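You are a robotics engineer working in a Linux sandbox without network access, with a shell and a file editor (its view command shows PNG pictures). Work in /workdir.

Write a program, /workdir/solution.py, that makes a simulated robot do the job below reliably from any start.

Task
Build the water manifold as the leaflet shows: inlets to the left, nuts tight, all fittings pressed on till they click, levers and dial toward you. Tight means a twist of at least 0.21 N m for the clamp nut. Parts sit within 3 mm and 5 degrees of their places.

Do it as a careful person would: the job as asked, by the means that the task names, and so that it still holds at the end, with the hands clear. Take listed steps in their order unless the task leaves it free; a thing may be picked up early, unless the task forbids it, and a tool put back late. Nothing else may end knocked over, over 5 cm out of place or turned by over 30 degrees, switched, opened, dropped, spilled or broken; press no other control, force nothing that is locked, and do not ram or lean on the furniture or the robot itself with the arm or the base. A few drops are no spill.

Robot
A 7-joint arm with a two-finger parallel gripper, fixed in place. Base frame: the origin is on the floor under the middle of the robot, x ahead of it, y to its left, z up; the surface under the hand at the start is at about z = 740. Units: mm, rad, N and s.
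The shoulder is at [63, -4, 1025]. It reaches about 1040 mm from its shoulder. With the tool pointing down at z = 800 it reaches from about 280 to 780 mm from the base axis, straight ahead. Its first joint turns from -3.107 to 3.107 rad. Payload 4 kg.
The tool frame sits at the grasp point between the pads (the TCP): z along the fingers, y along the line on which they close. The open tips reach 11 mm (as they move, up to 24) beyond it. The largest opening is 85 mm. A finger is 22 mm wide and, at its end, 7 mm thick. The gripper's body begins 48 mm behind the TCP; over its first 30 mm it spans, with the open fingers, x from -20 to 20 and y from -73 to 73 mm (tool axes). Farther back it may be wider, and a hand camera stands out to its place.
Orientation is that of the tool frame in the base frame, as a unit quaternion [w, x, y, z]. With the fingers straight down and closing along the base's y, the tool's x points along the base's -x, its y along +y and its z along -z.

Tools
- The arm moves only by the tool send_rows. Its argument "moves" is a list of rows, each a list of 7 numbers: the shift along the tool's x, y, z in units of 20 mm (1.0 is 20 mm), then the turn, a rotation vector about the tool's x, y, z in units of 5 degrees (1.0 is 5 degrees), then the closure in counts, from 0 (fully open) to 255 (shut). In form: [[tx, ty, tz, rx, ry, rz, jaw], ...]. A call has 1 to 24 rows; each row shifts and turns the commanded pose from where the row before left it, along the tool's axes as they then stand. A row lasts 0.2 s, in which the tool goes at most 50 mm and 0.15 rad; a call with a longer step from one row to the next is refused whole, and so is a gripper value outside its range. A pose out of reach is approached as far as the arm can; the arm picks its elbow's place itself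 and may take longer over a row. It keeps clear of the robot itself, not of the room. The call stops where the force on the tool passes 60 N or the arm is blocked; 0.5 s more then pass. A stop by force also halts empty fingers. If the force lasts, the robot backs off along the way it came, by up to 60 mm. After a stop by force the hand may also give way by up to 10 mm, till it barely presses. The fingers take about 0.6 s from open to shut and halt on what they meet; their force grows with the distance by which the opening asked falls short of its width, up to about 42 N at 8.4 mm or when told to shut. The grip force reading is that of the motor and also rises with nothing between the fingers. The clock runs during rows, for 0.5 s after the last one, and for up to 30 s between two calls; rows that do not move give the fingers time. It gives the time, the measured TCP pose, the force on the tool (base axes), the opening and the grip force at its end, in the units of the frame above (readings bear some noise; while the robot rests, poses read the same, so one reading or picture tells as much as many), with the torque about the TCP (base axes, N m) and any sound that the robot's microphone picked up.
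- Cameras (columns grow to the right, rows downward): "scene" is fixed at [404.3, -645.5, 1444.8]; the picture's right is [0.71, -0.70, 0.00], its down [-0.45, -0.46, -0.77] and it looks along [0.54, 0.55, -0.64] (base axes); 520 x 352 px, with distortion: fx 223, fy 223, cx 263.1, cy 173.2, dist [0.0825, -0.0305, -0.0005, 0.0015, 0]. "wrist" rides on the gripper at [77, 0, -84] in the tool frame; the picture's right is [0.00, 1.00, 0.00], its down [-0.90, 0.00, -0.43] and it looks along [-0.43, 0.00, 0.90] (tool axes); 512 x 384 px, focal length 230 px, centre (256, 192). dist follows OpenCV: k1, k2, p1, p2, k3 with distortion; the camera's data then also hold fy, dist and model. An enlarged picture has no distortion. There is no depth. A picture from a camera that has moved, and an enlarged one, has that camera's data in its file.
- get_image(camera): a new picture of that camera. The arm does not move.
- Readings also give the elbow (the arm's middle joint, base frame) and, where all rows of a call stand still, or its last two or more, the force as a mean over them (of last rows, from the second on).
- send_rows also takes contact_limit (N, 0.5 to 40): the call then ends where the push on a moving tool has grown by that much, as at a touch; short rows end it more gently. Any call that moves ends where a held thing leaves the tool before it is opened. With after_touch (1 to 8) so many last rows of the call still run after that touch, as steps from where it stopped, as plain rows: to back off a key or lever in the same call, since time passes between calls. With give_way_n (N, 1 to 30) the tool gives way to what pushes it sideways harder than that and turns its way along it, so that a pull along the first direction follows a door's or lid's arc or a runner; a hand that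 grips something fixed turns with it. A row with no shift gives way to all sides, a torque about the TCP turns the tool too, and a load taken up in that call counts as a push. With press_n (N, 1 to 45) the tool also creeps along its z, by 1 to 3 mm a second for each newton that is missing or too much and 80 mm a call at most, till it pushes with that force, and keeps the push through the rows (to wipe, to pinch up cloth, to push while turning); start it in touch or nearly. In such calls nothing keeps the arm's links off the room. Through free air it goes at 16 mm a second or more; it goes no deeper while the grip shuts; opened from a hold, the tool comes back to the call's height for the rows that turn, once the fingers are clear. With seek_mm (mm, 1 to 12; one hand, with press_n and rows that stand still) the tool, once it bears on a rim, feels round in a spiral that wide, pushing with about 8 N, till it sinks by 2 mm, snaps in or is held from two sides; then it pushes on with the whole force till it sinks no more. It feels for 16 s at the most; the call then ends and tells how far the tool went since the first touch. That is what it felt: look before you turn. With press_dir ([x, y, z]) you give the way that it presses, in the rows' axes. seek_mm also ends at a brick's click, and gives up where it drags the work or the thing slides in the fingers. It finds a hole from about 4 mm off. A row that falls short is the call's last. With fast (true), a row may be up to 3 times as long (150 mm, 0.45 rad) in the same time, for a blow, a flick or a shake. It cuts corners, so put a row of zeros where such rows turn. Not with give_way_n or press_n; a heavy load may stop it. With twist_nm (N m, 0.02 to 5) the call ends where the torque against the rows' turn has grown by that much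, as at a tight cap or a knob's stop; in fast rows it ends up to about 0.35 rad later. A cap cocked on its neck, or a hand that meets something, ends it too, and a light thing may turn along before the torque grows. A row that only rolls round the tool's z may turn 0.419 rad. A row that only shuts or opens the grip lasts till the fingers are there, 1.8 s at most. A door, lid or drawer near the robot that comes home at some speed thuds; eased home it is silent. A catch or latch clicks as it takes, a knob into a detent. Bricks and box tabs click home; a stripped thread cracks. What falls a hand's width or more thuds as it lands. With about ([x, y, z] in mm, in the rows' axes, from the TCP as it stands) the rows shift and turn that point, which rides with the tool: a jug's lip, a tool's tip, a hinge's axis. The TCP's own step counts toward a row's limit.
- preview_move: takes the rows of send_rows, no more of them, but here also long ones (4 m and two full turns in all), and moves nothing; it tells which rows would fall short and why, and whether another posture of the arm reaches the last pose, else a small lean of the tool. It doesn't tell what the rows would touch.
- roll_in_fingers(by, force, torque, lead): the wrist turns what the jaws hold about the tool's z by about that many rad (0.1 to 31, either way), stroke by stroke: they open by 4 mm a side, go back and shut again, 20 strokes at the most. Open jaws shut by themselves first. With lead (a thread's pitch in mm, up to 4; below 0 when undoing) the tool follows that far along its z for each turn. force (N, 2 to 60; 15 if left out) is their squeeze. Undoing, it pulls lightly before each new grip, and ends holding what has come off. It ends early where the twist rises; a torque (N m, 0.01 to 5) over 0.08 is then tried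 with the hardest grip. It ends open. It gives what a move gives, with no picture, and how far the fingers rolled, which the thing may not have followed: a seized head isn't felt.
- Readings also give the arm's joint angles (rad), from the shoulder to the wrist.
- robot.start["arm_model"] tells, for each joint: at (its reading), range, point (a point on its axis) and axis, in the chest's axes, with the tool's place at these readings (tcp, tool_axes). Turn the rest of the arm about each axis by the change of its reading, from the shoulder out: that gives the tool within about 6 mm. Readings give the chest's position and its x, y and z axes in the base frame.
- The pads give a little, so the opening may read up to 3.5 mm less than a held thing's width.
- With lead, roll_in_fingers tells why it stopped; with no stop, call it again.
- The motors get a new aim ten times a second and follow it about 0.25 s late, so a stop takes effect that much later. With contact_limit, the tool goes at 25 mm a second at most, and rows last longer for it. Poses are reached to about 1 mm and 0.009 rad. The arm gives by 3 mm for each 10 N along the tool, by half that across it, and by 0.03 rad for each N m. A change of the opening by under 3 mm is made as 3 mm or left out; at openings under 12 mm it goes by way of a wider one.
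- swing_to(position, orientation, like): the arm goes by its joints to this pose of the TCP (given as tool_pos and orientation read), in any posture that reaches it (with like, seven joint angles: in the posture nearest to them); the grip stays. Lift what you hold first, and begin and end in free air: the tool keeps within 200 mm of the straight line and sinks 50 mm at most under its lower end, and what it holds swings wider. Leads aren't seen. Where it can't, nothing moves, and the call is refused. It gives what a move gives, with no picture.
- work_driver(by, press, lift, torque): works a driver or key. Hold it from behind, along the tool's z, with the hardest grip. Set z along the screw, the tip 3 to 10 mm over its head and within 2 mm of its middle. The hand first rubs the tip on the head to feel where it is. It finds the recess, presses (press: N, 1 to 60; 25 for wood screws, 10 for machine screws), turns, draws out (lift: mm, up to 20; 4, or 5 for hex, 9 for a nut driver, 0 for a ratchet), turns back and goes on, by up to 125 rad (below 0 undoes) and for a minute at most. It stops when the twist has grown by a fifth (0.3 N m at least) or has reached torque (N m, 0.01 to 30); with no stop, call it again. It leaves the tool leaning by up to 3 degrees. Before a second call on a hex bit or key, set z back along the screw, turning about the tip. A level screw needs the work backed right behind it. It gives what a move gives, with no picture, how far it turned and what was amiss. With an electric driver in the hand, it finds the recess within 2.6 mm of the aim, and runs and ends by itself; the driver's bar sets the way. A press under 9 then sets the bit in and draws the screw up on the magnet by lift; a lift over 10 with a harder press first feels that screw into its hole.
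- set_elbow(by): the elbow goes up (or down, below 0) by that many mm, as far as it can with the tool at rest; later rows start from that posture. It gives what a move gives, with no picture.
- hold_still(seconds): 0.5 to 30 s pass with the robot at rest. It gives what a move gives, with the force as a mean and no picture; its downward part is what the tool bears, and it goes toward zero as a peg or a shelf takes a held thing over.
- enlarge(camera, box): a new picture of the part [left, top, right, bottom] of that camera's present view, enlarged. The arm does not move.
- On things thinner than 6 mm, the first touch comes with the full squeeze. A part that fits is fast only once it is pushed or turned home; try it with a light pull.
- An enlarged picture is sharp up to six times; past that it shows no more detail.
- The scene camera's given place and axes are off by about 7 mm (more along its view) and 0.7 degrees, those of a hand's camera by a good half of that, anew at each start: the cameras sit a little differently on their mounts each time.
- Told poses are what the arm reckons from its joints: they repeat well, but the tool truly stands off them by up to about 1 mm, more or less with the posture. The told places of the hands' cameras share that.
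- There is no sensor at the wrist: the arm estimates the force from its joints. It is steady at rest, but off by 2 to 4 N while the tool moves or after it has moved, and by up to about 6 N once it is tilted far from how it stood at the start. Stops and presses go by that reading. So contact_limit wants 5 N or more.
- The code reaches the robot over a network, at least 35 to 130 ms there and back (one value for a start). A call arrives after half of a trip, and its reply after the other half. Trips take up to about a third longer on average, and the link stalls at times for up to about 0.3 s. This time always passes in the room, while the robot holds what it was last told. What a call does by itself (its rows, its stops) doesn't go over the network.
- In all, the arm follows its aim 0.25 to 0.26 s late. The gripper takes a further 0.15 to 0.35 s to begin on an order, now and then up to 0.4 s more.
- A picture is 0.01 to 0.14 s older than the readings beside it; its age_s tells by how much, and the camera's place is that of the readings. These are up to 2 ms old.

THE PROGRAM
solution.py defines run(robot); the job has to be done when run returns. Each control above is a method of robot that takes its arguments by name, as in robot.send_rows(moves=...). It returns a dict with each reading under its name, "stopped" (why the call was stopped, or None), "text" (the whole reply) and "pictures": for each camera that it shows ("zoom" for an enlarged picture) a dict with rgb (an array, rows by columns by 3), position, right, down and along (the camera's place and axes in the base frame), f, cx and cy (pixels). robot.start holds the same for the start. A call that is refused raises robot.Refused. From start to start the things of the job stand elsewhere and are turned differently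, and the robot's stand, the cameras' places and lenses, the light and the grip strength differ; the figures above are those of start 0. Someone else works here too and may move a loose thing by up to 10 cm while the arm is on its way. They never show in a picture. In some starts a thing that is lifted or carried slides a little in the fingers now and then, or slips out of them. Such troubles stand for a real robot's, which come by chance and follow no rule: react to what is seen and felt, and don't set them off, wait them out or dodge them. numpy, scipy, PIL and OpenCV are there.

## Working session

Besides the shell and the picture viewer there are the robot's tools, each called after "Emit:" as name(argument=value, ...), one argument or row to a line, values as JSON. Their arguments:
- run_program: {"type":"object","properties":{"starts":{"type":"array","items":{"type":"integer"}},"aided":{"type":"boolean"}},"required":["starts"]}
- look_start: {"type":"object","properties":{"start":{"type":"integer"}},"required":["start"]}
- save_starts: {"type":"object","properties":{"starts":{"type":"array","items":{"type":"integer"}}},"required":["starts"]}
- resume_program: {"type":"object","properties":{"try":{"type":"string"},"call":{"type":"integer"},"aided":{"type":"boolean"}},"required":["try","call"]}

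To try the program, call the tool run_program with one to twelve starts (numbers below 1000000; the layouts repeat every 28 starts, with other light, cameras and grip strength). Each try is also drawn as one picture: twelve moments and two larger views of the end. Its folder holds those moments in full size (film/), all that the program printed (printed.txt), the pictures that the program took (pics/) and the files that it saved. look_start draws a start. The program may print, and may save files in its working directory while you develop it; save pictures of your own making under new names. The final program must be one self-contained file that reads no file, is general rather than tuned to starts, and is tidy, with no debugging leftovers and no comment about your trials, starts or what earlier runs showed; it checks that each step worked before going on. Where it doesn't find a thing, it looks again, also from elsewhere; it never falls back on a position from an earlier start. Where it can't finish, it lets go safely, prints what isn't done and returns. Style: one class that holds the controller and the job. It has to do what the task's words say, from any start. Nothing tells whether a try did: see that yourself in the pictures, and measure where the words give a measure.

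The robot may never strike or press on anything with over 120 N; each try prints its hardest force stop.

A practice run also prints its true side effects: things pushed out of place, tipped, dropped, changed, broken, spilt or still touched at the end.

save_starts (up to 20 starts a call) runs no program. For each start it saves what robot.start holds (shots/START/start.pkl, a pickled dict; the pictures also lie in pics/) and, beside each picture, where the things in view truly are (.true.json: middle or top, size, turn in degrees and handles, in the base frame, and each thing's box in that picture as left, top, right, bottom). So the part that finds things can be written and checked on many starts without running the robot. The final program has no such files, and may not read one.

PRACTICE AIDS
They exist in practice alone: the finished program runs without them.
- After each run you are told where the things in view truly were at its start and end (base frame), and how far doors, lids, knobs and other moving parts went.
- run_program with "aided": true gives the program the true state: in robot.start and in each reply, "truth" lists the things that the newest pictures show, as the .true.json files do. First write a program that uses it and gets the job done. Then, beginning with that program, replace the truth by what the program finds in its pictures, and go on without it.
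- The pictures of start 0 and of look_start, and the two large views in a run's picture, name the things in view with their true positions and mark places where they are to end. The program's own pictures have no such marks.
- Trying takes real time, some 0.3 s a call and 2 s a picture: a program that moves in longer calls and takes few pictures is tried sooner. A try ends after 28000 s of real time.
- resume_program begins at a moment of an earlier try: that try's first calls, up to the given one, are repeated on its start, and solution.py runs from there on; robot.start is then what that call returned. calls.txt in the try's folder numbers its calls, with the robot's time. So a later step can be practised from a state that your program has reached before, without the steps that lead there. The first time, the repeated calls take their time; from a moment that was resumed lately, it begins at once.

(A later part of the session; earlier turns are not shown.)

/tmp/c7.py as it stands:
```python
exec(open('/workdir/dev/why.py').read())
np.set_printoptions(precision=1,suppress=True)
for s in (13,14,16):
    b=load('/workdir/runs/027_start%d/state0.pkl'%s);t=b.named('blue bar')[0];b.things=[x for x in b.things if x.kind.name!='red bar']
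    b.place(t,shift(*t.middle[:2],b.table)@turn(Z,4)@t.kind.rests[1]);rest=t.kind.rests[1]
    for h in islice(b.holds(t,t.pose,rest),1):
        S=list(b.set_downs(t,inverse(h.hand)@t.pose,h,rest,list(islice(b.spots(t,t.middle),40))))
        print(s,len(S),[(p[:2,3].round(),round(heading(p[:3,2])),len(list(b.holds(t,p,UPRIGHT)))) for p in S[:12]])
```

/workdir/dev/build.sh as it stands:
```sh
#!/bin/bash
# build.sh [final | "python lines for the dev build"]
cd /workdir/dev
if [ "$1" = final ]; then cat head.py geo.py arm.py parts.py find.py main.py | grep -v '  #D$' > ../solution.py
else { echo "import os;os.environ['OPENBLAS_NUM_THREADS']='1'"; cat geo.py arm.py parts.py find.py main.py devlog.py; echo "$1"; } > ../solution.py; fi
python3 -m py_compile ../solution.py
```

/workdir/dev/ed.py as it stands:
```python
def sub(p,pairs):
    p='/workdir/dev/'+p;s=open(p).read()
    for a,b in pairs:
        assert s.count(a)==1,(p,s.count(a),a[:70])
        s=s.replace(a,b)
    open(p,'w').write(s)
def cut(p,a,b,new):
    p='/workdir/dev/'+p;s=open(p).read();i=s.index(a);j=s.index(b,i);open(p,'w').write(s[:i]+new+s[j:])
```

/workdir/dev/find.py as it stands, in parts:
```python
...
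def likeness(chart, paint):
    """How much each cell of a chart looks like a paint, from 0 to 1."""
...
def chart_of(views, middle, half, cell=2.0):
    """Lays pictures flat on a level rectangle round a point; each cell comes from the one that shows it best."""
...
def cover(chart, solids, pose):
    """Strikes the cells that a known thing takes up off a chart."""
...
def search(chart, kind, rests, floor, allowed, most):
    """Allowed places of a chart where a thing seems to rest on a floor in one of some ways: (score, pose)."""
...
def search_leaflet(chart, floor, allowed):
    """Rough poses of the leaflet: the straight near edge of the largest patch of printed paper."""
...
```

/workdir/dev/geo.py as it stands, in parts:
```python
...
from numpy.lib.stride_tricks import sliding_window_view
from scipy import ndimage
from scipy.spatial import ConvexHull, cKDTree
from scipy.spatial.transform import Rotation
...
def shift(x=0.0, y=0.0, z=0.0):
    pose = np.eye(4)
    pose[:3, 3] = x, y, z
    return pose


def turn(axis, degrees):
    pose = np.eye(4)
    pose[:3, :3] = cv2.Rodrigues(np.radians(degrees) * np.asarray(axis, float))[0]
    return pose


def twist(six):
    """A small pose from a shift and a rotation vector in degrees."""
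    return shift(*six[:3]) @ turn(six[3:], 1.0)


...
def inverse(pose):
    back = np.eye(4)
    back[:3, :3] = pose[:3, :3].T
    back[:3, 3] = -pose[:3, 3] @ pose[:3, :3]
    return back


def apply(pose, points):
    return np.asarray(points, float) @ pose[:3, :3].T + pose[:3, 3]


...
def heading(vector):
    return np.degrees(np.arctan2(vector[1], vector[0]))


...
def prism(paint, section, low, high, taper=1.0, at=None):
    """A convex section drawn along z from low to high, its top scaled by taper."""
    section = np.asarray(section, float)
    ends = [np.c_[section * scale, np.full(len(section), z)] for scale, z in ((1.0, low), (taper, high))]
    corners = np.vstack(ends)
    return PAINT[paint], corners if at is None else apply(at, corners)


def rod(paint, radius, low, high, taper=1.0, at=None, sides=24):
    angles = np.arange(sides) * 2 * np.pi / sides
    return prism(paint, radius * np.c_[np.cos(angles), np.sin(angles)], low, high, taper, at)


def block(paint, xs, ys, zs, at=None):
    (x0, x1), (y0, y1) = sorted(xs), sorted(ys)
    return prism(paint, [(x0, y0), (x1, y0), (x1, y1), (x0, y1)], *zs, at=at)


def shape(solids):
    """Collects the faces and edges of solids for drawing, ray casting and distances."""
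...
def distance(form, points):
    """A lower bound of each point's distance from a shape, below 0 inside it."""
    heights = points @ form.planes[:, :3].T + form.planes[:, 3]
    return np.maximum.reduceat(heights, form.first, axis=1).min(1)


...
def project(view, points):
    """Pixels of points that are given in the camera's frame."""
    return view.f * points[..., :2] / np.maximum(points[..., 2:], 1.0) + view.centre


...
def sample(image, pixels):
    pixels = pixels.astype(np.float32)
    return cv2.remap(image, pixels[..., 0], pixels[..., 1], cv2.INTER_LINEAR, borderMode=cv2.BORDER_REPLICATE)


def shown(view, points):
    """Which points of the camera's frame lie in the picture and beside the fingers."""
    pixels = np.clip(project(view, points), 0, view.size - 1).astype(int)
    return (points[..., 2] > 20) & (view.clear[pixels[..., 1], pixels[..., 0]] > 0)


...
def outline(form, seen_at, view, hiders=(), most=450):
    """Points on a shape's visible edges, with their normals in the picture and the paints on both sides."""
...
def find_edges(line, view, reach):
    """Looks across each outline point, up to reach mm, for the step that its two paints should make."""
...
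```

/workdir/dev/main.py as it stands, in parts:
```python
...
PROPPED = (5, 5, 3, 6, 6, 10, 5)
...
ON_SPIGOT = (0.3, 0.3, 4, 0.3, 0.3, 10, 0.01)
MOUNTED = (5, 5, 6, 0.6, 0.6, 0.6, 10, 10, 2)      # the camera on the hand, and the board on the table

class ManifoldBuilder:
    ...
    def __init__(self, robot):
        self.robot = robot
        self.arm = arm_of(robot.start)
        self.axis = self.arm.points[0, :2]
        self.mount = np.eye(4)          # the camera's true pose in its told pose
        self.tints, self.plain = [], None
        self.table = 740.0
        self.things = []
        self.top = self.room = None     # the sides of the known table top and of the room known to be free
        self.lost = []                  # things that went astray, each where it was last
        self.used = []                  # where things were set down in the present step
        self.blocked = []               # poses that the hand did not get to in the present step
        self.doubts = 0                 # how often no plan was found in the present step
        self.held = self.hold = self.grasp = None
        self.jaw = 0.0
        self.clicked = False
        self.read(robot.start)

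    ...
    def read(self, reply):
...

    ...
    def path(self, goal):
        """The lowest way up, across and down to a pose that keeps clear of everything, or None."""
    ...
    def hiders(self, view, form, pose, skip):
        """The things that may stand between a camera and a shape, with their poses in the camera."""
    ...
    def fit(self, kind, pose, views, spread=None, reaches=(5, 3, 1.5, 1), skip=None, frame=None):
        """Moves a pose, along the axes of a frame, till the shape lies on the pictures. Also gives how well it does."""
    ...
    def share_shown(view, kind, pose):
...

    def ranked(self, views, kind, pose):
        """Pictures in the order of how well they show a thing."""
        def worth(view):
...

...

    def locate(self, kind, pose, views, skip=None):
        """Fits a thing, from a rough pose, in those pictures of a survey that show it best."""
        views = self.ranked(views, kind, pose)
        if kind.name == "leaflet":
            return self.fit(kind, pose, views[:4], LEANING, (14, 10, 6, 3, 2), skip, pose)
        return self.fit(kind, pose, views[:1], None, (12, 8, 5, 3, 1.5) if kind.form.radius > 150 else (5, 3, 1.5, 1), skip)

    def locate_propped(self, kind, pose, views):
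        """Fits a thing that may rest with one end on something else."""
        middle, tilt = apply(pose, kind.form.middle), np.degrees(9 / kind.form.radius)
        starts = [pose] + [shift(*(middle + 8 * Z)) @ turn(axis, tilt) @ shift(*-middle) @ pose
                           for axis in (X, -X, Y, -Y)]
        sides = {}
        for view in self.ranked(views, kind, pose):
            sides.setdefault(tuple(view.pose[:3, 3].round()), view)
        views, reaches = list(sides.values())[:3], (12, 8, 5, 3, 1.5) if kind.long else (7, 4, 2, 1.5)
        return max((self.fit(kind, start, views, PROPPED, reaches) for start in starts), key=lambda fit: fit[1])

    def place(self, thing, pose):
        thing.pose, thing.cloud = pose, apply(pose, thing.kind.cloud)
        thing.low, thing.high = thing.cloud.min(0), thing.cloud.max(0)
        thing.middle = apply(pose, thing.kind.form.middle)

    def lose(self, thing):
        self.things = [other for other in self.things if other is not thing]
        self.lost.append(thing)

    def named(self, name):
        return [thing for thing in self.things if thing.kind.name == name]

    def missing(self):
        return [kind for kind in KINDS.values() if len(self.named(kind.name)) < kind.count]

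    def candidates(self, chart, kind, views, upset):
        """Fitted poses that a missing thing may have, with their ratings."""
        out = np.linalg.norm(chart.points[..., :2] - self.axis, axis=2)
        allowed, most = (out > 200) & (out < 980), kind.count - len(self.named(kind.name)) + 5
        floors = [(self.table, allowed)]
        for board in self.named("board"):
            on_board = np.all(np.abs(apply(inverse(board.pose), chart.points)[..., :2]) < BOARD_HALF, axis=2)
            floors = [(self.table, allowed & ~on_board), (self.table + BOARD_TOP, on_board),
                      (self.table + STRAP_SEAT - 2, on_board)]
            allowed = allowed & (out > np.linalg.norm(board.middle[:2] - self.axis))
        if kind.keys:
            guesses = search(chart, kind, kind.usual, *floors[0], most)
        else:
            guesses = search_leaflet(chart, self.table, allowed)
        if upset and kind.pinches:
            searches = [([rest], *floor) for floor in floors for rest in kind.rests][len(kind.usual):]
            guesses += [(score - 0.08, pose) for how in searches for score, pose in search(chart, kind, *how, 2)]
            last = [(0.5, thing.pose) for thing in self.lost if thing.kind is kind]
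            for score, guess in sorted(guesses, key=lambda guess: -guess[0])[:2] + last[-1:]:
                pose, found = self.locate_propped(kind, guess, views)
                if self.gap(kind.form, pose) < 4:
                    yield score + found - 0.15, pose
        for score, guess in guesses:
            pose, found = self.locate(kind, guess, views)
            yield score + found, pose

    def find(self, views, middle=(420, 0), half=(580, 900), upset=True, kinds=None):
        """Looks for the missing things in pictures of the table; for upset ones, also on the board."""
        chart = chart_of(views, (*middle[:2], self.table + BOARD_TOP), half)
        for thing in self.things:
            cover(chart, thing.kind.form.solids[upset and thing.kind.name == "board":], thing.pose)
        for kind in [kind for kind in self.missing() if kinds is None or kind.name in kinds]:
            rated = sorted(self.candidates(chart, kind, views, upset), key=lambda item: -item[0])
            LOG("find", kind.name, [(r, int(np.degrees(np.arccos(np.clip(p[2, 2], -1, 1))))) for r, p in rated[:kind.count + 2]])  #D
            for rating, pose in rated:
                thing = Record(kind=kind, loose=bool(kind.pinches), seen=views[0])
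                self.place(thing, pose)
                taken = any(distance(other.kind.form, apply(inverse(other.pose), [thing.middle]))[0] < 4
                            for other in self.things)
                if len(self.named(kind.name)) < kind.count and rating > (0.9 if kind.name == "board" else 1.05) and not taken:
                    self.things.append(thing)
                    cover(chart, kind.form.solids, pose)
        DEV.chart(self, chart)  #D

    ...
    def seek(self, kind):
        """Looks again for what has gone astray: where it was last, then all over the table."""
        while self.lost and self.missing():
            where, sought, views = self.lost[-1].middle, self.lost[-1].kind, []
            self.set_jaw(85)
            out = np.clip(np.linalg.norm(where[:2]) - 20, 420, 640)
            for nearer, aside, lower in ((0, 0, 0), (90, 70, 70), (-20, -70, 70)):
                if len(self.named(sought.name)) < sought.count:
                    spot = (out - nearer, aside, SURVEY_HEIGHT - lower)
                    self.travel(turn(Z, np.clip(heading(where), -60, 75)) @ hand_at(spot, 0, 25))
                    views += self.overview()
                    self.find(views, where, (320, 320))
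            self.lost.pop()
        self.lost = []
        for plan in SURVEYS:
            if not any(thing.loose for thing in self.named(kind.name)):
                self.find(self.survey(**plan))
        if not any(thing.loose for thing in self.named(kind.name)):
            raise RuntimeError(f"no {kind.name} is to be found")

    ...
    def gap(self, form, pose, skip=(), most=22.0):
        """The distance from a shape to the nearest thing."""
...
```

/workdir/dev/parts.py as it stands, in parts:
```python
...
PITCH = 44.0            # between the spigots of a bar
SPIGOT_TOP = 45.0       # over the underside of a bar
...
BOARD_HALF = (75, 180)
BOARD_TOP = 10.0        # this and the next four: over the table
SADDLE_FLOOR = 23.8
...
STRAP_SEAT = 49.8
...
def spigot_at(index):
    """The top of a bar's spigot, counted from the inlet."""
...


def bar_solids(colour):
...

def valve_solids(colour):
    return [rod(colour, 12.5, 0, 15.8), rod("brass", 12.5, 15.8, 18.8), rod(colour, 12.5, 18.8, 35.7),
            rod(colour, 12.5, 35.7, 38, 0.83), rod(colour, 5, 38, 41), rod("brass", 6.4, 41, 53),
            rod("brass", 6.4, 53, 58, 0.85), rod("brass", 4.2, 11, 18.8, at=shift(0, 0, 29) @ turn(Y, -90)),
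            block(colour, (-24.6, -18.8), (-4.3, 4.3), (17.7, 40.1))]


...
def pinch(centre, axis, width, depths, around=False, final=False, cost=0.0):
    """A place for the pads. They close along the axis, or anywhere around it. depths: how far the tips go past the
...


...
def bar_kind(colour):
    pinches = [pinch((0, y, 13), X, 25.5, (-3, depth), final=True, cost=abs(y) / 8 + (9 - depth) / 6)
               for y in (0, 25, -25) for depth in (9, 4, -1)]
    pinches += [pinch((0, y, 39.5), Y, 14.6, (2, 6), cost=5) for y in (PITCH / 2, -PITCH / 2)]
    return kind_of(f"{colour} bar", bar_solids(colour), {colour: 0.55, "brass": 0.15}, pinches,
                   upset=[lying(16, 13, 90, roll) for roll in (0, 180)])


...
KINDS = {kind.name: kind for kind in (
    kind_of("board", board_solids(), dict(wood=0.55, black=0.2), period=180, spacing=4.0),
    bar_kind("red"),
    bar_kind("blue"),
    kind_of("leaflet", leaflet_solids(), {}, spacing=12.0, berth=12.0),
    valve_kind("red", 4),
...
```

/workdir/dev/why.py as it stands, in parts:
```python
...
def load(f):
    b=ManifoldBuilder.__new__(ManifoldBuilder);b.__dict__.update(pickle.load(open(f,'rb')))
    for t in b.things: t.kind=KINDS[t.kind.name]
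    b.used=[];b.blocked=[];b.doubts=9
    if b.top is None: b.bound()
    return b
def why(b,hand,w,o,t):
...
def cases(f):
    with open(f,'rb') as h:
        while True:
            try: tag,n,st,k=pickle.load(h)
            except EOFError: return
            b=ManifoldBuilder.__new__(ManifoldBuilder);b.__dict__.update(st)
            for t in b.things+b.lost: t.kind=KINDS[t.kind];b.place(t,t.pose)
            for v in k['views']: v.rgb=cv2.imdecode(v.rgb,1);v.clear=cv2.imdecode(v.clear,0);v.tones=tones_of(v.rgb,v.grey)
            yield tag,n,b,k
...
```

```bash
cd /workdir; python3 - <<'EOF'
import sys;sys.path.insert(0,'dev')
from ed import *
sub('geo.py',[('from scipy import ndimage\n','from scipy import ndimage, optimize\n')])
cut('main.py','    def locate_propped(','    def place(self','''    def sides(self, views, kind, pose):
        """Pictures of a thing from up to three different places."""
        best = {}
        for view in self.ranked(views, kind, pose):
            if self.share_shown(view, kind, pose) > 0.4:
                best.setdefault(tuple(view.pose[:3, 3].round()), view)
        return list(best.values())[:3]

    def propped(self, kind, pose, views):
        """Fits of a thing that may rest with one end on something else."""
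        middle, tilt = apply(pose, kind.form.middle), np.degrees(9 / kind.form.radius)
        starts = [pose] + [shift(*(middle + 8 * Z)) @ turn(axis, tilt) @ shift(*-middle) @ pose
                           for axis in (X, -X, Y, -Y)]
        views, reaches = self.sides(views, kind, pose), (12, 8, 5, 3, 1.5) if kind.long else (7, 4, 2, 1.5)
        return [self.fit(kind, start, views, PROPPED, reaches) for start in starts]

    def fallen_bar(self, kind, guesses, views):
        """Rated fits of a bar at any height: its trunk is laid on its colour from several sides, then rolled round."""
        views, colour = self.sides(views, kind, guesses[0]), kind.name.split()[0]
        if len(views) < 2:
            return
        trunk = np.array(list(product((-10, 0, 10), range(-165, 166, 10), (-10, 0, 10))))
        stains = [cv2.GaussianBlur(likeness(Record(tones=view.tones, cell=1), colour), (0, 0), view.f / 70)
                  for view in views]

        def miss(values, start):
            points = [apply(inverse(view.pose) @ start @ twist(values * (1, 1, 1, 0.3, 0, 0.3)), trunk) for view in views]
            return -np.mean(np.concatenate([sample(stain, project(view, local)[None])[0, shown(view, local)]
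                                            for view, stain, local in zip(views, stains, points)]))

        simplex = np.vstack([np.zeros(6), 15 * np.eye(6)])
        starts = [shift(*apply(guess, 13 * Z)) @ turn(Z, heading(guess[:3, 1]) - 90) for guess in guesses]
        climbs = [optimize.minimize(miss, simplex[0], start, "Nelder-Mead", tol=0.3, options=dict(initial_simplex=simplex))
                  for start in starts]
        best, start = min(zip(climbs, starts), key=lambda pair: pair[0].fun)
        for roll, along in product((0, 80, 100, -80, -100), (0, 6, -6)):
            rolled = start @ twist(best.x * (1, 1, 1, 0.3, 0, 0.3)) @ turn(Y, roll) @ shift(0, along, -13)
            pose, found = self.fit(kind, rolled, views, PROPPED)
            yield found - best.fun, pose

''')
EOF
dev/build.sh; cat > /tmp/c4.py <<'EOF'
exec(open('/workdir/dev/why.py').read())
np.set_printoptions(precision=1,suppress=True,linewidth=200)
for run,nvs in (('033_start60',(6,9,15)),('033_start62',(6,9,18)),('033_start64',(6,9,15)),('032_start62',(15,18))):
  for tag,n,b,k in cases('/tmp/cases/%s.pkl'%run):
    if len(k['views']) not in nvs: continue
    views=k['views'];mid,half=k['args'] or ((420,0),(580,900));kind=KINDS['blue bar'];B=b.named('board')[0].pose
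    chart=chart_of(views,(*mid[:2],b.table+BOARD_TOP),half)
    for t in b.things:
        if t.kind.name not in('board','red bar'): cover(chart,t.kind.form.solids,t.pose)
    print(run,n,len(views));R=[]
    G=[(s,g) for fl in (0,47) for r in kind.rests for s,g in search(chart,kind,[r],b.table+fl,chart.source>=0,1)]
    G=[g if g[:3,1]@B[:3,1]>0 else g@turn(Z,180) for s,g in sorted(G,key=lambda x:-x[0])]
    t0=time.time()
    for r,p in b.fallen_bar(kind,G,views):
        q=inverse(B)@p;g2=min(distance(t.kind.form,apply(inverse(t.pose)@p,kind.cloud)).min() for t in b.things[:2])
        R.append((r,apply(q,(0,0,13)),q[:3,2],q[:3,1],'gap %.1f %.1f'%(b.gap(kind.form,p),g2)))
    print('  %.1fs'%(time.time()-t0));seen=set()
    for r in sorted(R,key=lambda r:-r[0]):
        key=round(r[2][0])
        if key not in seen: seen.add(key);print('  %.2f'%r[0],*r[1:])
EOF
timeout 550 python3 /tmp/c4.py
```

```text
033_start60 90 6
  2.0s
  1.14 [ 19.  -92.3  42.5] [-1.   0.  -0.2] [-0.   1.   0.2] gap -12.3 -9.4
  1.09 [ 19.  -87.8  41.3] [ 1.   0.1 -0.1] [-0.   1.   0.3] gap -12.5 -12.0
  0.94 [ 18.4 -98.8  38.7] [ 0.1 -0.3  1. ] [-0.   1.   0.3] gap -11.5 -8.9
033_start60 94 9
  2.4s
  1.41 [ 17.5 -22.3  63.7] [-1.  -0.  -0.2] [-0.  1.  0.] gap -2.5 -2.2
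  1.21 [ 19.9 -30.4  59.2] [1.  0.  0.1] [-0.  1.  0.] gap -7.9 -6.8
  0.98 [ 17.1 -24.3  61.4] [ 0.1 -0.   1. ] [-0.  1.  0.] gap -6.0 -6.9
033_start60 120 15
  0.0s
033_start62 94 6
  1.8s
  1.32 [-40.1  -0.2  28. ] [-1.  -0.   0.1] [0. 1. 0.] gap -9.7 -6.6
  1.28 [-37.8   2.2  25.8] [ 1. -0.  0.] [0. 1. 0.] gap -11.2 -6.4
  1.08 [-38.1   1.6  25.9] [ 0. -0.  1.] [0. 1. 0.] gap -11.8 -6.3
033_start62 98 9
  2.6s
  1.43 [-39.7  -0.2  32.1] [-1.   0.  -0.1] [0. 1. 0.] gap -5.0 -5.3
  1.21 [-39.3  -0.5  31.7] [ 1.  -0.   0.1] [0. 1. 0.] gap -5.4 -6.0
  1.05 [-40.4  -0.6  33.4] [-0. -0.  1.] [0. 1. 0.] gap -5.8 -5.7
033_start62 154 18
  1.9s
  1.28 [-39.9   7.1  -3.7] [-1.   0.  -0.2] [-0.   1.   0.2] gap -12.1 -6.6
  1.26 [-39.9   6.8  -3.9] [ 1.   0.  -0.2] [0.  1.  0.2] gap -11.9 -6.6
  0.97 [-38.5   7.1  -3.7] [ 0.  -0.2  1. ] [-0.   1.   0.2] gap -12.2 -6.6
033_start64 96 6
  1.9s
  1.38 [ 17.5 -12.   68.9] [1.  0.  0.1] [-0.  1.  0.] gap -2.3 -1.6
  1.36 [16.8 -8.1 70.6] [-1.  -0.  -0.2] [-0.   1.   0.1] gap -1.3 -1.1
  1.02 [ 16.1 -16.   71.9] [ 0.  -0.1  1. ] [-0.   1.   0.1] gap -2.9 -4.3
033_start64 102 9
  2.9s
  1.14 [ 20.8 -31.9  52. ] [ 1.  -0.   0.2] [-0.   1.   0.1] gap -12.0 -11.7
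  1.10 [ 18.6 -40.5  49.9] [-1.   0.  -0.2] [-0.   1.   0.1] gap -10.9 -9.8
  0.89 [ 17.7 -38.4  50.5] [ 0.1 -0.2  1. ] [-0.   1.   0.2] gap -11.2 -8.6
033_start64 128 15
  1.1s
  0.98 [ -432.5  -334.1 -1678.7] [-0.3  0.9 -0.2] [-0.2 -0.2 -0.9] gap 22.0 1515.0
  0.98 [ -432.5  -334.1 -1678.7] [ 0.9  0.4 -0.3] [-0.2 -0.2 -0.9] gap 22.0 1515.3
  0.98 [ -432.5  -334.1 -1678.7] [-1.  -0.1  0.3] [-0.2 -0.2 -0.9] gap 22.0 1514.8
032_start62 107 15
  2.1s
  1.24 [18.4  0.1 63.6] [ 1.   0.  -0.2] [-0.  1.  0.] gap -3.9 -4.0
  1.21 [17.8 -1.2 61.4] [-1.  -0.   0.3] [-0.  1. -0.] gap -2.8 -2.3
  0.91 [17.3  0.  64.8] [ 0. -0.  1.] [0. 1. 0.] gap 0.5 0.3
032_start62 135 18
  1.8s
  1.30 [ 27.2 -10.2   7.5] [1.  0.  0.2] [ 0.1  0.9 -0.4] gap -12.1 -11.9
  1.13 [28.3 -3.7  5.9] [-1.  -0.  -0.2] [ 0.1  0.9 -0.4] gap -12.0 -9.6
  0.93 [29.5 -5.3  5.6] [-0.   0.4  0.9] [ 0.1  0.9 -0.4] gap -12.0 -10.9
```

```bash
cd /workdir; cat > /tmp/c5.py <<'EOF'
exec(open('/workdir/dev/why.py').read())
np.set_printoptions(precision=2,suppress=True,linewidth=200)
rows=[]
for run,nv,at,roll in (('033_start60',9,(17.5,-22.3,63.7),-100),('033_start62',9,(-40,0,36),-90),('032_start62',15,(18,-1,62),-98)):
  for tag,n,b,k in cases('/tmp/cases/%s.pkl'%run):
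    if len(k['views'])!=nv: continue
    kind=KINDS['blue bar'];B=b.named('board')[0].pose;p=B@shift(*at)@turn(Y,roll)@shift(0,0,-13)
    V=b.sides(k['views'],kind,p);p,f=b.fit(kind,p,V,PROPPED);print(run,f,len(V),apply(inverse(B)@p,(0,0,13)),(inverse(B)@p)[:3,2])
    row=[]
    for v in V[:2]:
        line=outline(kind.form,inverse(v.pose)@p,v,b.hiders(v,kind.form,p,None));o,w=find_edges(line,v,1)
        c=line.pixels.mean(0);s=750/max(np.ptp(line.pixels,axis=0)*1.1);M=np.array([[s,0,380-s*c[0]],[0,s,150-s*c[1]]])
        im=cv2.warpAffine(v.rgb,M,(760,300),flags=cv2.INTER_CUBIC)
        for q,oo,ww,sc in zip(line.pixels,o,w,line.scale): cv2.circle(im,tuple(np.round(M@np.r_[q,1]).astype(int)),1,(0,255,0) if ww>.1 and abs(oo)<max(.7*sc,1) else (255,0,255),-1)
        row.append(im);print('  ',v.f,v.rgb.shape)
        for r in (0,90,180):
            pp=p@shift(0,0,13)@turn(Y,r)@shift(0,0,-13)
            t=sample(v.tones,project(v,apply(inverse(v.pose)@pp,[(0,y,37) for y in np.arange(-132,133,22)]))[None])[0]
            print('    ',r,t[1::2].mean(0),t[::2].mean(0))
    rows.append(np.hstack((row*2)[:2]))
cv2.imwrite('/tmp/a.png',np.vstack(rows)[...,::-1])
EOF
timeout 300 python3 /tmp/c5.py
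```

```text
033_start60 0.7382739212007504 3 [ 17.63 -22.02  64.35] [-0.98 -0.01 -0.19]
   460.8 (384, 512, 3)
     0 [ 0.28  0.06 -0.11] [-0.22  0.06 -0.09]
     90 [ 0.08 -0.05  0.17] [ 0.09 -0.04  0.16]
     180 [-0.83  0.36 -0.21] [-1.28  0.09 -0.07]
   460.8 (384, 512, 3)
     0 [ 0.41  0.   -0.05] [-0.21  0.07 -0.1 ]
     90 [ 0.06 -0.05  0.18] [ 0.   -0.05  0.18]
     180 [-0.79  0.37 -0.22] [-1.28  0.09 -0.07]
033_start62 0.5833968012185834 3 [-40.34   0.26  35.65] [-1.    0.    0.04]
   460.8 (384, 512, 3)
     0 [ 0.26  0.06 -0.13] [-0.39  0.06 -0.07]
     90 [-0.12 -0.08  0.25] [-0.14 -0.07  0.25]
     180 [-0.32  0.08 -0.11] [-0.54  0.08 -0.12]
   460.8 (384, 512, 3)
     0 [ 0.38  0.03 -0.07] [-0.29  0.06 -0.07]
     90 [ 0.02 -0.06  0.2 ] [ 0.02 -0.06  0.2 ]
     180 [-0.47  0.08 -0.11] [-0.79  0.09 -0.11]
032_start62 0.5553846153846154 3 [18.81 -0.63 63.84] [-0.99  0.   -0.14]
   460.8 (384, 512, 3)
     0 [ 0.3   0.01 -0.07] [-0.37  0.06 -0.1 ]
     90 [ 0.18 -0.04  0.14] [ 0.14 -0.04  0.15]
     180 [-1.23  0.06 -0.06] [-0.51  0.28 -0.15]
   230.4 (384, 512, 3)
     0 [ 0.16  0.02 -0.06] [-0.48  0.07 -0.1 ]
     90 [-0.31 -0.09  0.27] [-0.32 -0.08  0.26]
     180 [-1.4   0.17 -0.14] [-1.04  0.4  -0.24]
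```

View /tmp/a.png

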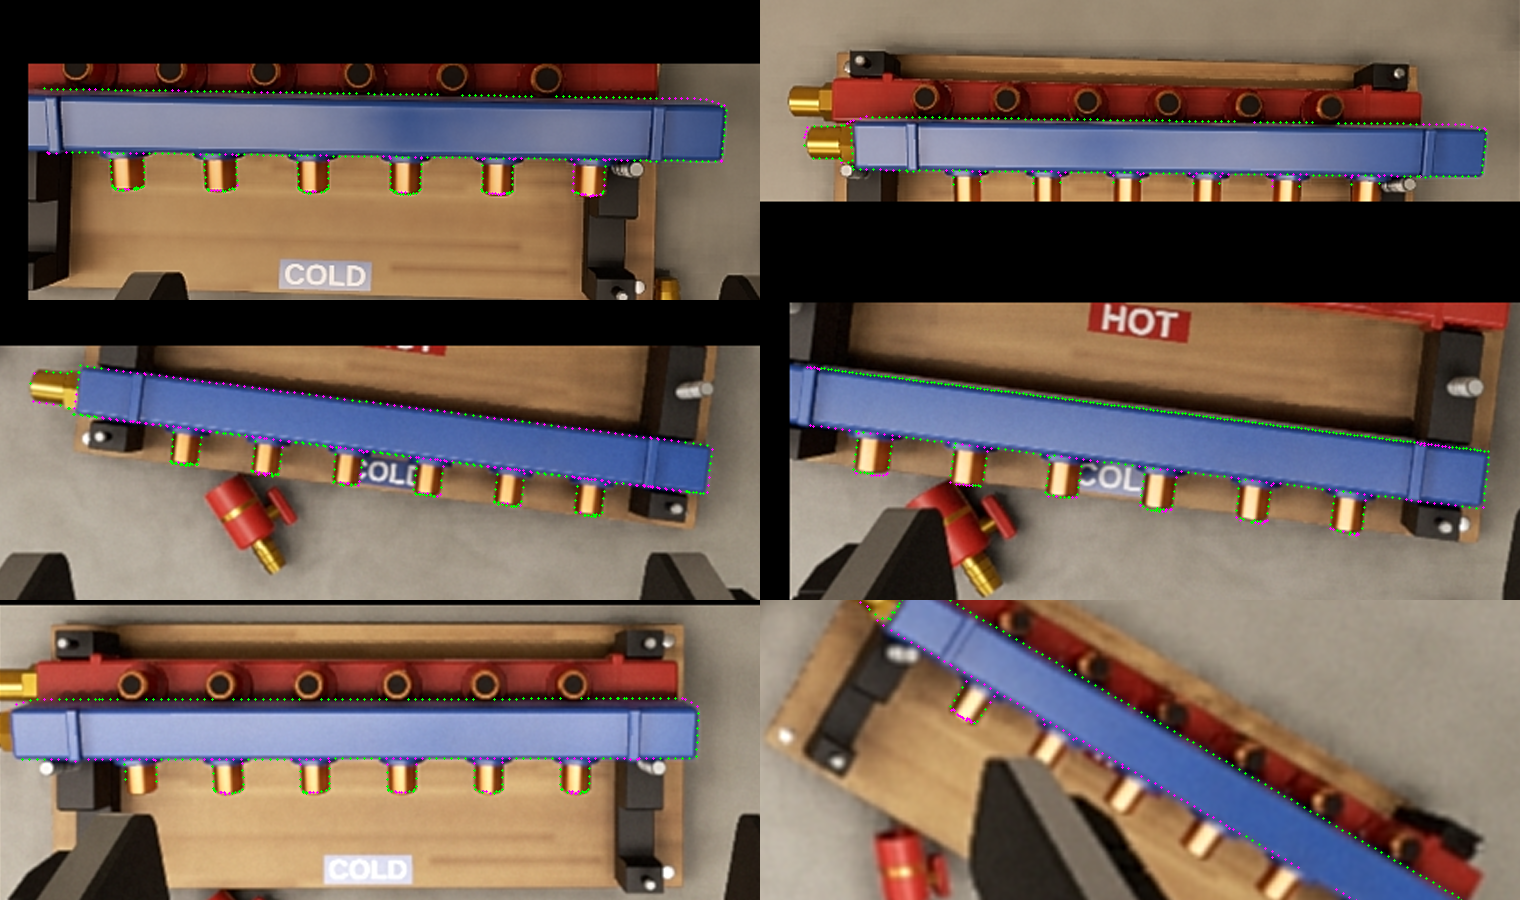

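```bash
cd /workdir; python3 - <<'EOF'
import sys;sys.path.insert(0,'dev')
from ed import *
sub('geo.py',[('from scipy import ndimage, optimize\n','from scipy import ndimage\n')])
sub('parts.py',[('''def valve_solids(colour):''','''# A bar with its row of spigots filled in.
BAR_BULK = shape([block("none", (-12, 12), (-168, 168), (0, 25)), block("none", (-7, 7), (-118, 118), (0, SPIGOT_TOP))])


def valve_solids(colour):'''),
('''    pinches += [pinch((0, y, 39.5), Y, 14.6, (2, 6), cost=5) for y in (PITCH / 2, -PITCH / 2)]
''','''    pinches += [pinch((0, y, 12.8), Z, 25.6, (-4, depth), cost=2 + abs(y) / 15 + (9 - depth) / 6)
                for y in (0, PITCH, -PITCH) for depth in (9, 2, -4)]
    pinches += [pinch((0, y, 39.5), Y, 14.6, (2, 6), cost=5) for y in (PITCH / 2, -PITCH / 2)]
''')])
cut('main.py','    def propped(','    def place(self','''    def locate_propped(self, kind, pose, views):
        """Fits a thing that may rest with one end on something else."""
        middle, tilt = apply(pose, kind.form.middle), np.degrees(9 / kind.form.radius)
        starts = [pose] + [shift(*(middle + 8 * Z)) @ turn(axis, tilt) @ shift(*-middle) @ pose
                           for axis in (X, -X, Y, -Y)]
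        views, reaches = self.sides(views, kind, pose), FAR_REACHES if kind.long else (7, 4, 2, 1.5)
        return max((self.fit(kind, start, views, PROPPED, reaches) for start in starts), key=lambda fit: fit[1])

    def as_before(self, kind, pose):
        """A guess at a bar's pose with the inlet where it was: neither a fall nor a shove swaps the ends."""
        swapped = "bar" in kind.name and pose[:3, 1] @ self.last.get(kind.name, pose)[:3, 1] < 0
        return pose @ turn(Z, 180) if swapped else pose

    def on_brackets(self, chart, kind, views, on_board):
        """Rated poses of a bar that may have fallen on the brackets. It takes pictures from two places or more."""
        bare = Record(**{**vars(chart), "free": chart.source >= 0})
        guesses = [guess for floor, rest in product((SADDLE_FLOOR - 4, STRAP_SEAT - 2), kind.rests)
                   for guess in search(bare, kind, [rest], self.table + floor, on_board, 1)]
        if not guesses:
            return []
        score, likeliest = max(guesses, key=lambda guess: guess[0])
        views = self.sides(views, kind, likeliest)
        if len(views) < 2:
            return []

        def rated(start, reaches):
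            pose, found = self.fit(kind, start, views, PROPPED, reaches)
            return score + found + 0.1 - 0.04 * max(0, abs(self.gap(BAR_BULK, pose)) - 3), pose

        fits = [rated(self.as_before(kind, guess) @ shift(0, along), FAR_REACHES)
                for (_, guess), along in product(guesses, (0, 18, -18))]
        axis = max(fits, key=lambda fit: fit[0])[1] @ shift(0, 0, 13)
        return fits + [rated(shift(0, 0, up) @ axis @ turn(Y, roll) @ shift(0, 0, -13), (7, 4, 2, 1.5))
                       for roll, up in product((0, 90, 180, 270), (0, 6, -6))]

''')
cut('main.py','    def candidates(','    def find(self','''    def candidates(self, chart, kind, views, upset):
        """Fitted poses that a missing thing may have, with their ratings."""
        out = np.linalg.norm(chart.points[..., :2] - self.axis, axis=2)
        allowed, most = (out > 200) & (out < 980), kind.count - len(self.named(kind.name)) + 5
        floors = [(self.table, allowed)]
        for board in self.named("board"):
            on_board = np.all(np.abs(apply(inverse(board.pose), chart.points)[..., :2]) < BOARD_HALF, axis=2)
            floors = [(self.table, allowed & ~on_board), (self.table + BOARD_TOP, on_board)]
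            allowed = allowed & (out > np.linalg.norm(board.middle[:2] - self.axis))
            if upset and "bar" in kind.name:
                yield from self.on_brackets(chart, kind, views, on_board)
            else:
                floors.append((self.table + STRAP_SEAT - 2, on_board))
        if kind.keys:
            guesses = search(chart, kind, kind.usual, *floors[0], most)
        else:
            guesses = search_leaflet(chart, self.table, allowed)
        if upset and kind.pinches:
            searches = [([rest], *floor) for floor in floors for rest in kind.rests][len(kind.usual):]
            guesses += [(score - 0.08, pose) for how in searches for score, pose in search(chart, kind, *how, 2)]
            guesses = [(score, self.as_before(kind, pose)) for score, pose in guesses]
            last = [(0.5, thing.pose) for thing in self.lost if thing.kind is kind]
            for score, guess in sorted(guesses, key=lambda guess: -guess[0])[:2] + last[-1:]:
                pose, found = self.locate_propped(kind, guess, views)
                if self.gap(kind.form, pose) < 4:
                    yield score + found - 0.15, pose
        for score, guess in guesses:
            pose, found = self.locate(kind, guess, views)
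            yield score + found, pose

    def credible(self, thing, views):
        """Tells whether a thing that went astray was seen nearly whole, and in nothing else's place."""
        return (max(self.share_shown(view, thing.kind, thing.pose) for view in views) > 0.8
                and self.gap(thing.kind.form, thing.pose) > -7)

''')
sub('main.py',[
('''                if len(self.named(kind.name)) < kind.count and rating > (0.9 if kind.name == "board" else 1.05) and not taken:
''','''                if (len(self.named(kind.name)) < kind.count and rating > (0.9 if kind.name == "board" else 1.05)
                        and not taken and (not upset or self.credible(thing, views))):
'''),
('''        self.lost.append(thing)
''','''        self.lost.append(thing)
        self.last[thing.kind.name] = thing.pose
'''),
('''        self.used = []                  #''','''        self.last = {}                  # by kind: the pose in which one went astray
        self.used = []                  #'''),
('''None, (12, 8, 5, 3, 1.5) if kind.form.radius > 150 else (5, 3, 1.5, 1), skip)''','''None, FAR_REACHES if kind.form.radius > 150 else (5, 3, 1.5, 1), skip)'''),
('''MOUNTED = (''','''FAR_REACHES = (12, 8, 5, 3, 1.5)                   # how far edges are sought, round by round, from a rough pose
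MOUNTED = ('''),
('''((0, 0, 0), (90, 70, 70), (-20, -70, 70))''','''((0, 0, 0), (140, 60, 40), (-20, -70, 70))'''),
('''spot = (out - nearer, aside''','''spot = (max(out - nearer, 330), aside'''),
])
s=open('dev/why.py').read().replace("for t in b.things+b.lost: t.kind=KINDS[t.kind];b.place(t,t.pose)","for t in b.things+b.lost: t.kind=KINDS[t.kind];b.place(t,t.pose)\n            b.__dict__.setdefault('last',{t.kind.name:t.pose for t in b.lost} or {'blue bar':b.named('board')[0].pose})").replace("b.used=[];","b.last={};b.used=[];")
open('dev/why.py','w').write(s)
EOF
dev/build.sh; cat > /tmp/c4.py <<'EOF'
exec(open('/workdir/dev/why.py').read())
np.set_printoptions(precision=1,suppress=True,linewidth=200)
import glob
for run in sys.argv[1:]:
  for tag,n,b,k in cases('/tmp/cases/%s.pkl'%run):
    M=[kk.name for kk in b.missing()];B=b.named('board')[0].pose;old=list(b.things);t0=time.time()
    if not any('bar' in m for m in M): continue
    b.find(k['views'],*k['args'])
    print(run,n,len(k['views']),'%.0fs'%(time.time()-t0),open('/tmp/log.txt').read().splitlines()[-1][10:],[(apply(inverse(B)@t.pose,(0,0,13)),(inverse(B)@t.pose)[:3,2],(inverse(B)@t.pose)[:3,1]) for t in b.things[len(old):]],flush=True)
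EOF
(timeout 550 python3 /tmp/c4.py 033_start60 033_start62 033_start48 033_start52 033_start54 > /tmp/o1.txt 2>&1 &) ; timeout 550 python3 /tmp/c4.py 033_start64 032_start62 033_start55 033_start67 > /tmp/o2.txt 2>&1; sleep 45; cat /tmp/o1.txt /tmp/o2.txt | sed 's/array//g'
```

```text
033_start60 86 3 6s ind blue bar ((0.76 89) (0.76 89) (0.71 90)) []
033_start60 90 6 10s ind blue bar ((1.28 86) (1.28 85) (1.27 86)) [(([ 17. , -22.3,  62.4]), ([-1. , -0. ,  0.1]), ([-0.,  1.,  0.]))]
033_start60 94 9 12s ind blue bar ((1.20 174) (1.19 91) (1.18 92)) [(([ 17. , -22.5,  63. ]), ([-0.1,  0. , -1. ]), ([-0.,  1.,  0.]))]
033_start60 120 15 7s ind blue bar ((0.97 98) (0.74 90) (0.73 90)) []
033_start60 148 18 12s ind blue bar ((1.40 101) (1.38 101) (1.37 101)) [(([ 17.4, -21.7,  66.8]), ([-1. , -0. , -0.2]), ([-0.,  1., -0.]))]
033_start62 90 3 6s ind blue bar ((0.94 89) (0.94 85) (0.83 95)) []
033_start62 94 6 10s ind blue bar ((1.23 90) (1.22 90) (1.21 89)) [(([-40.1,   0.2,  35.3]), ([-1.,  0., -0.]), ([ 0.,  1., -0.]))]
033_start62 98 9 12s ind blue bar ((1.35 87) (1.34 87) (1.34 87)) [(([-40.3,   0.1,  35.5]), ([-1.,  0.,  0.]), ([0., 1., 0.]))]
033_start62 126 15 7s ind blue bar ((0.77 81) (0.75 89) (0.67 98)) []
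033_start62 154 18 12s ind blue bar ((1.30 171) (1.29 172) (1.26 88)) [(([-40.1,   0.4,  34.4]), ([-0.1,  0. , -1. ]), ([0., 1., 0.]))]
033_start48 90 3 5s ind blue bar ((1.39 89) (1.05 89) (1.03 90)) [(([135.6,  15. ,  15.9]), ([1., 0., 0.]), ([-0.,  1., -0.]))]
033_start48 111 1 5s ind blue bar ((1.11 0) (1.08 0) (1.01 0)) []
033_start52 123 3 5s ind blue bar ((1.19 89) (1.15 86) (0.89 90)) [(([187.8,  16.3,  16. ]), ([1. , 0.3, 0. ]), ([-0.3,  1. ,  0. ]))]
033_start54 105 3 6s ind blue bar ((1.06 89) (0.84 90) (0.80 0)) [(([124.6,  -5.6,  16. ]), ([ 1., -0.,  0.]), ([ 0.,  1., -0.]))]
033_start54 128 1 5s ind blue bar ((1.11 0) (0.95 0) (0.95 0)) [(([114.9,  -3. ,  13. ]), ([0., 0., 1.]), ([ 0.,  1., -0.]))]
033_start64 92 3 6s ind blue bar ((0.85 89) (0.81 98) (0.69 90)) []
033_start64 96 6 10s ind blue bar ((1.39 99) (1.39 99) (1.38 100)) [(([18.5, -8.9, 63.3]), ([-1. ,  0. , -0.2]), ([ 0.,  1., -0.]))]
033_start64 102 9 12s ind blue bar ((1.23 173) (1.20 172) (1.20 84)) [(([17.8, -8.1, 62.6]), ([-0.1, -0. , -1. ]), ([ 0.,  1., -0.]))]
033_start64 128 15 8s ind blue bar ((1.02 101) (0.97 89) (0.68 91)) []
033_start64 156 18 7s ind blue bar ((0.70 89) (0.69 95) (0.54 90)) []
032_start62 82 3 6s ind blue bar ((0.76 96) (0.63 89) (0.60 90)) []
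032_start62 107 15 11s ind blue bar ((0.92 81) (0.91 97) (0.91 98)) []
032_start62 135 18 12s ind blue bar ((1.37 179) (1.33 178) (1.30 178)) [(([18.4, -0.3, 62.6]), ([-0., -0., -1.]), ([ 0.,  1., -0.]))]
033_start55 119 3 5s ind blue bar ((1.21 90) (1.14 92) (0.95 89)) [(([171.9,  -4. ,  16. ]), ([-1., -0., -0.]), ([-0.,  1., -0.]))]
033_start55 121 1 5s ind blue bar ((0.96 89) (0.79 89) (0.76 89)) []
033_start55 125 3 5s ind blue bar ((1.14 83) (1.08 90) (0.87 90)) [(([172.6,  -3.9,  14.9]), ([-1. , -0. ,  0.1]), ([-0.,  1.,  0.]))]
033_start55 148 1 5s ind blue bar ((0.97 89) (0.97 89) (0.86 89)) []
033_start55 154 3 5s ind blue bar ((1.24 89) (0.99 90) (0.91 90)) [(([157.4,  -2.9,  16. ]), ([-1., -0.,  0.]), ([-0.,  1., -0.]))]
033_start55 156 1 5s ind blue bar ((0.94 97) (0.91 89) (0.81 89)) []
033_start55 160 3 5s ind blue bar ((1.21 89) (0.91 90) (0.88 88)) [(([158.7,  -3.1,  16. ]), ([-1., -0.,  0.]), ([-0.,  1., -0.]))]
033_start55 182 1 5s ind blue bar ((0.96 0) (0.92 0) (0.88 0)) []
033_start55 188 3 5s ind blue bar ((1.23 0) (0.98 89) (0.95 90)) [(([154. ,  -3.4,  13. ]), ([ 0., -0.,  1.]), ([-0.1,  1. ,  0. ]))]
033_start67 94 3 6s ind blue bar ((1.17 90) (0.95 99) (0.84 90)) [(([104.6,   9. ,  16. ]), ([ 1. , -0.1, -0. ]), ([ 0.1,  1. , -0. ]))]
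033_start67 118 1 5s ind blue bar ((1.23 0) (1.13 0) (1.11 0)) [(([117.9,   7.6,  13. ]), ([ 0., -0.,  1.]), ([0.1, 1. , 0. ]))]
```

```bash
cd /workdir; cat > /tmp/c6.py <<'EOF'
exec(open('/workdir/dev/why.py').read())
np.set_printoptions(precision=2,suppress=True,linewidth=200)
def model(colour,ch,flange,collar=(0.5,25.5),half=12.5,top=25.6):
    s=bar_solids(colour)
    if ch:
        sec=[(-half+ch,0),(half-ch,0),(half,ch),(half,top-ch),(half-ch,top),(-half+ch,top),(-half,top-ch),(-half,ch)]
        s[0]=prism(colour,sec,-168,168,at=turn(X,90))
    if flange: s+=[rod(colour,flange[0],-19.4,-19.4+flange[1],at=spigot_at(i),sides=16) for i in range(6)]
    return Record(name=colour+' bar',form=shape(s),cloud=KINDS['blue bar'].cloud)
C=[]
for run,n0,at,roll,yaw in (('033_start60',94,(17.5,-22.3,63.7),-100,0),('033_start62',98,(-40,0,36),-90,0),('033_start64',102,(18.5,-8.9,63.3),-100,-1),('033_start54',105,(124.6,-5.6,16),90,0),('033_start55',154,(157.4,-2.9,16),-90,1),('033_start55',156,(158,-3,16),-90,1),('033_start54',128,(114.9,-3,13),0,0),('033_start67',118,(117.9,7.6,13),0,-5),('033_start55',188,(154,-3.4,13),0,4)):
  for tag,n,b,k in cases('/tmp/cases/%s.pkl'%run):
    if n!=n0: continue
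    kind=KINDS['blue bar'];B=b.named('board')[0].pose;p=B@shift(*at)@turn(Z,yaw)@turn(Y,roll)@shift(0,0,-13)
    C.append((b,b.sides(k['views'],kind,p) or k['views'],p,PROPPED if at[2]>20 else None,k['views']))
for args in ((0,0),(0,(10.5,2)),(1,(10.5,2)),(1.5,(10.5,2)),(2,(10.5,2)),(2.5,(10.5,2)),(2,(10,3)),(2,(9.5,2)),(2,(11,2)),(2,(10.5,1))):
    kb,kr=model('blue',*args),model('red',*args)
    print(args,np.array([b.fit(kb,p,V,sp,FAR_REACHES+(1,))[1] for b,V,p,sp,_ in C]),np.array([b.fit(kr,b.named('red bar')[0].pose,W[:1],None,skip=b.named('red bar')[0])[1] for b,V,p,sp,W in C[3:]]))
EOF
timeout 500 python3 /tmp/c6.py
```

```text
(0, 0) [0.75 0.58 0.69 0.46 0.61 0.36 0.61 0.8  0.59] [0.69 0.55 0.41 0.49 0.53 0.53]
(0, (10.5, 2)) [0.71 0.63 0.74 0.47 0.67 0.44 0.62 0.82 0.59] [0.66 0.54 0.43 0.49 0.57 0.52]
(1, (10.5, 2)) [0.73 0.6  0.68 0.52 0.63 0.5  0.55 0.72 0.59] [0.59 0.43 0.51 0.49 0.72 0.42]
(1.5, (10.5, 2)) [0.72 0.66 0.66 0.54 0.64 0.47 0.63 0.83 0.58] [0.58 0.43 0.49 0.49 0.76 0.43]
(2, (10.5, 2)) [0.74 0.65 0.73 0.55 0.63 0.44 0.63 0.81 0.59] [0.5  0.41 0.52 0.49 0.66 0.4 ]
(2.5, (10.5, 2)) [0.73 0.66 0.71 0.56 0.64 0.43 0.62 0.82 0.61] [0.59 0.4  0.48 0.47 0.7  0.35]
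(2, (10, 3)) [0.79 0.68 0.72 0.5  0.66 0.48 0.65 0.81 0.57] [0.49 0.42 0.51 0.46 0.71 0.4 ]
(2, (9.5, 2)) [0.71 0.66 0.7  0.56 0.63 0.42 0.62 0.84 0.6 ] [0.51 0.42 0.49 0.49 0.7  0.41]
(2, (11, 2)) [0.76 0.69 0.73 0.56 0.67 0.38 0.62 0.82 0.57] [0.48 0.42 0.52 0.51 0.71 0.4 ]
(2, (10.5, 1)) [0.71 0.58 0.64 0.52 0.57 0.41 0.62 0.8  0.6 ] [0.5  0.42 0.48 0.5  0.72 0.39]
```

```bash
cd /workdir; sed -i '/^for args in/,$d' /tmp/c6.py; cp /tmp/c6.py /tmp/c7.py; cat >> /tmp/c7.py <<'EOF'
ims=[]
for i,red in ((3,0),(5,0),(5,1),(4,1)):
    b,V,p,sp,W=C[i];kind=KINDS['red bar' if red else 'blue bar'];sk=b.named('red bar')[0] if red else None
    if red: p=sk.pose;V=W[:1]
    p,f=b.fit(kind,p,V,sp,FAR_REACHES+(1,),skip=sk);v=V[0]
    line=outline(kind.form,inverse(v.pose)@p,v,b.hiders(v,kind.form,p,sk));o,w=find_edges(line,v,1)
    c=line.pixels.mean(0);d=np.linalg.svd(line.pixels-c,full_matrices=False)[2][0];s=1400/np.ptp((line.pixels-c)@d)/1.05
    R=s*np.array([d,(-d[1],d[0])]);M=np.c_[R,(700,150)-R@c]
    im=cv2.warpAffine(v.rgb,M,(1400,300),flags=cv2.INTER_CUBIC)
    for q,oo,ww,sc in zip(line.pixels,o,w,line.scale): cv2.circle(im,tuple(np.round(M@np.r_[q,1]).astype(int)),1,(0,255,0) if ww>.1 and abs(oo)<max(.7*sc,1) else (255,0,255) if ww>.1 else (255,255,0),-1)
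    ims.append(im);print(f)
cv2.imwrite('/tmp/a.png',np.vstack(ims)[...,::-1])
EOF
timeout 500 python3 /tmp/c7.py
```

```text
0.4648318042813456
0.36153846153846153
0.4211618257261411
0.5323275862068966
```

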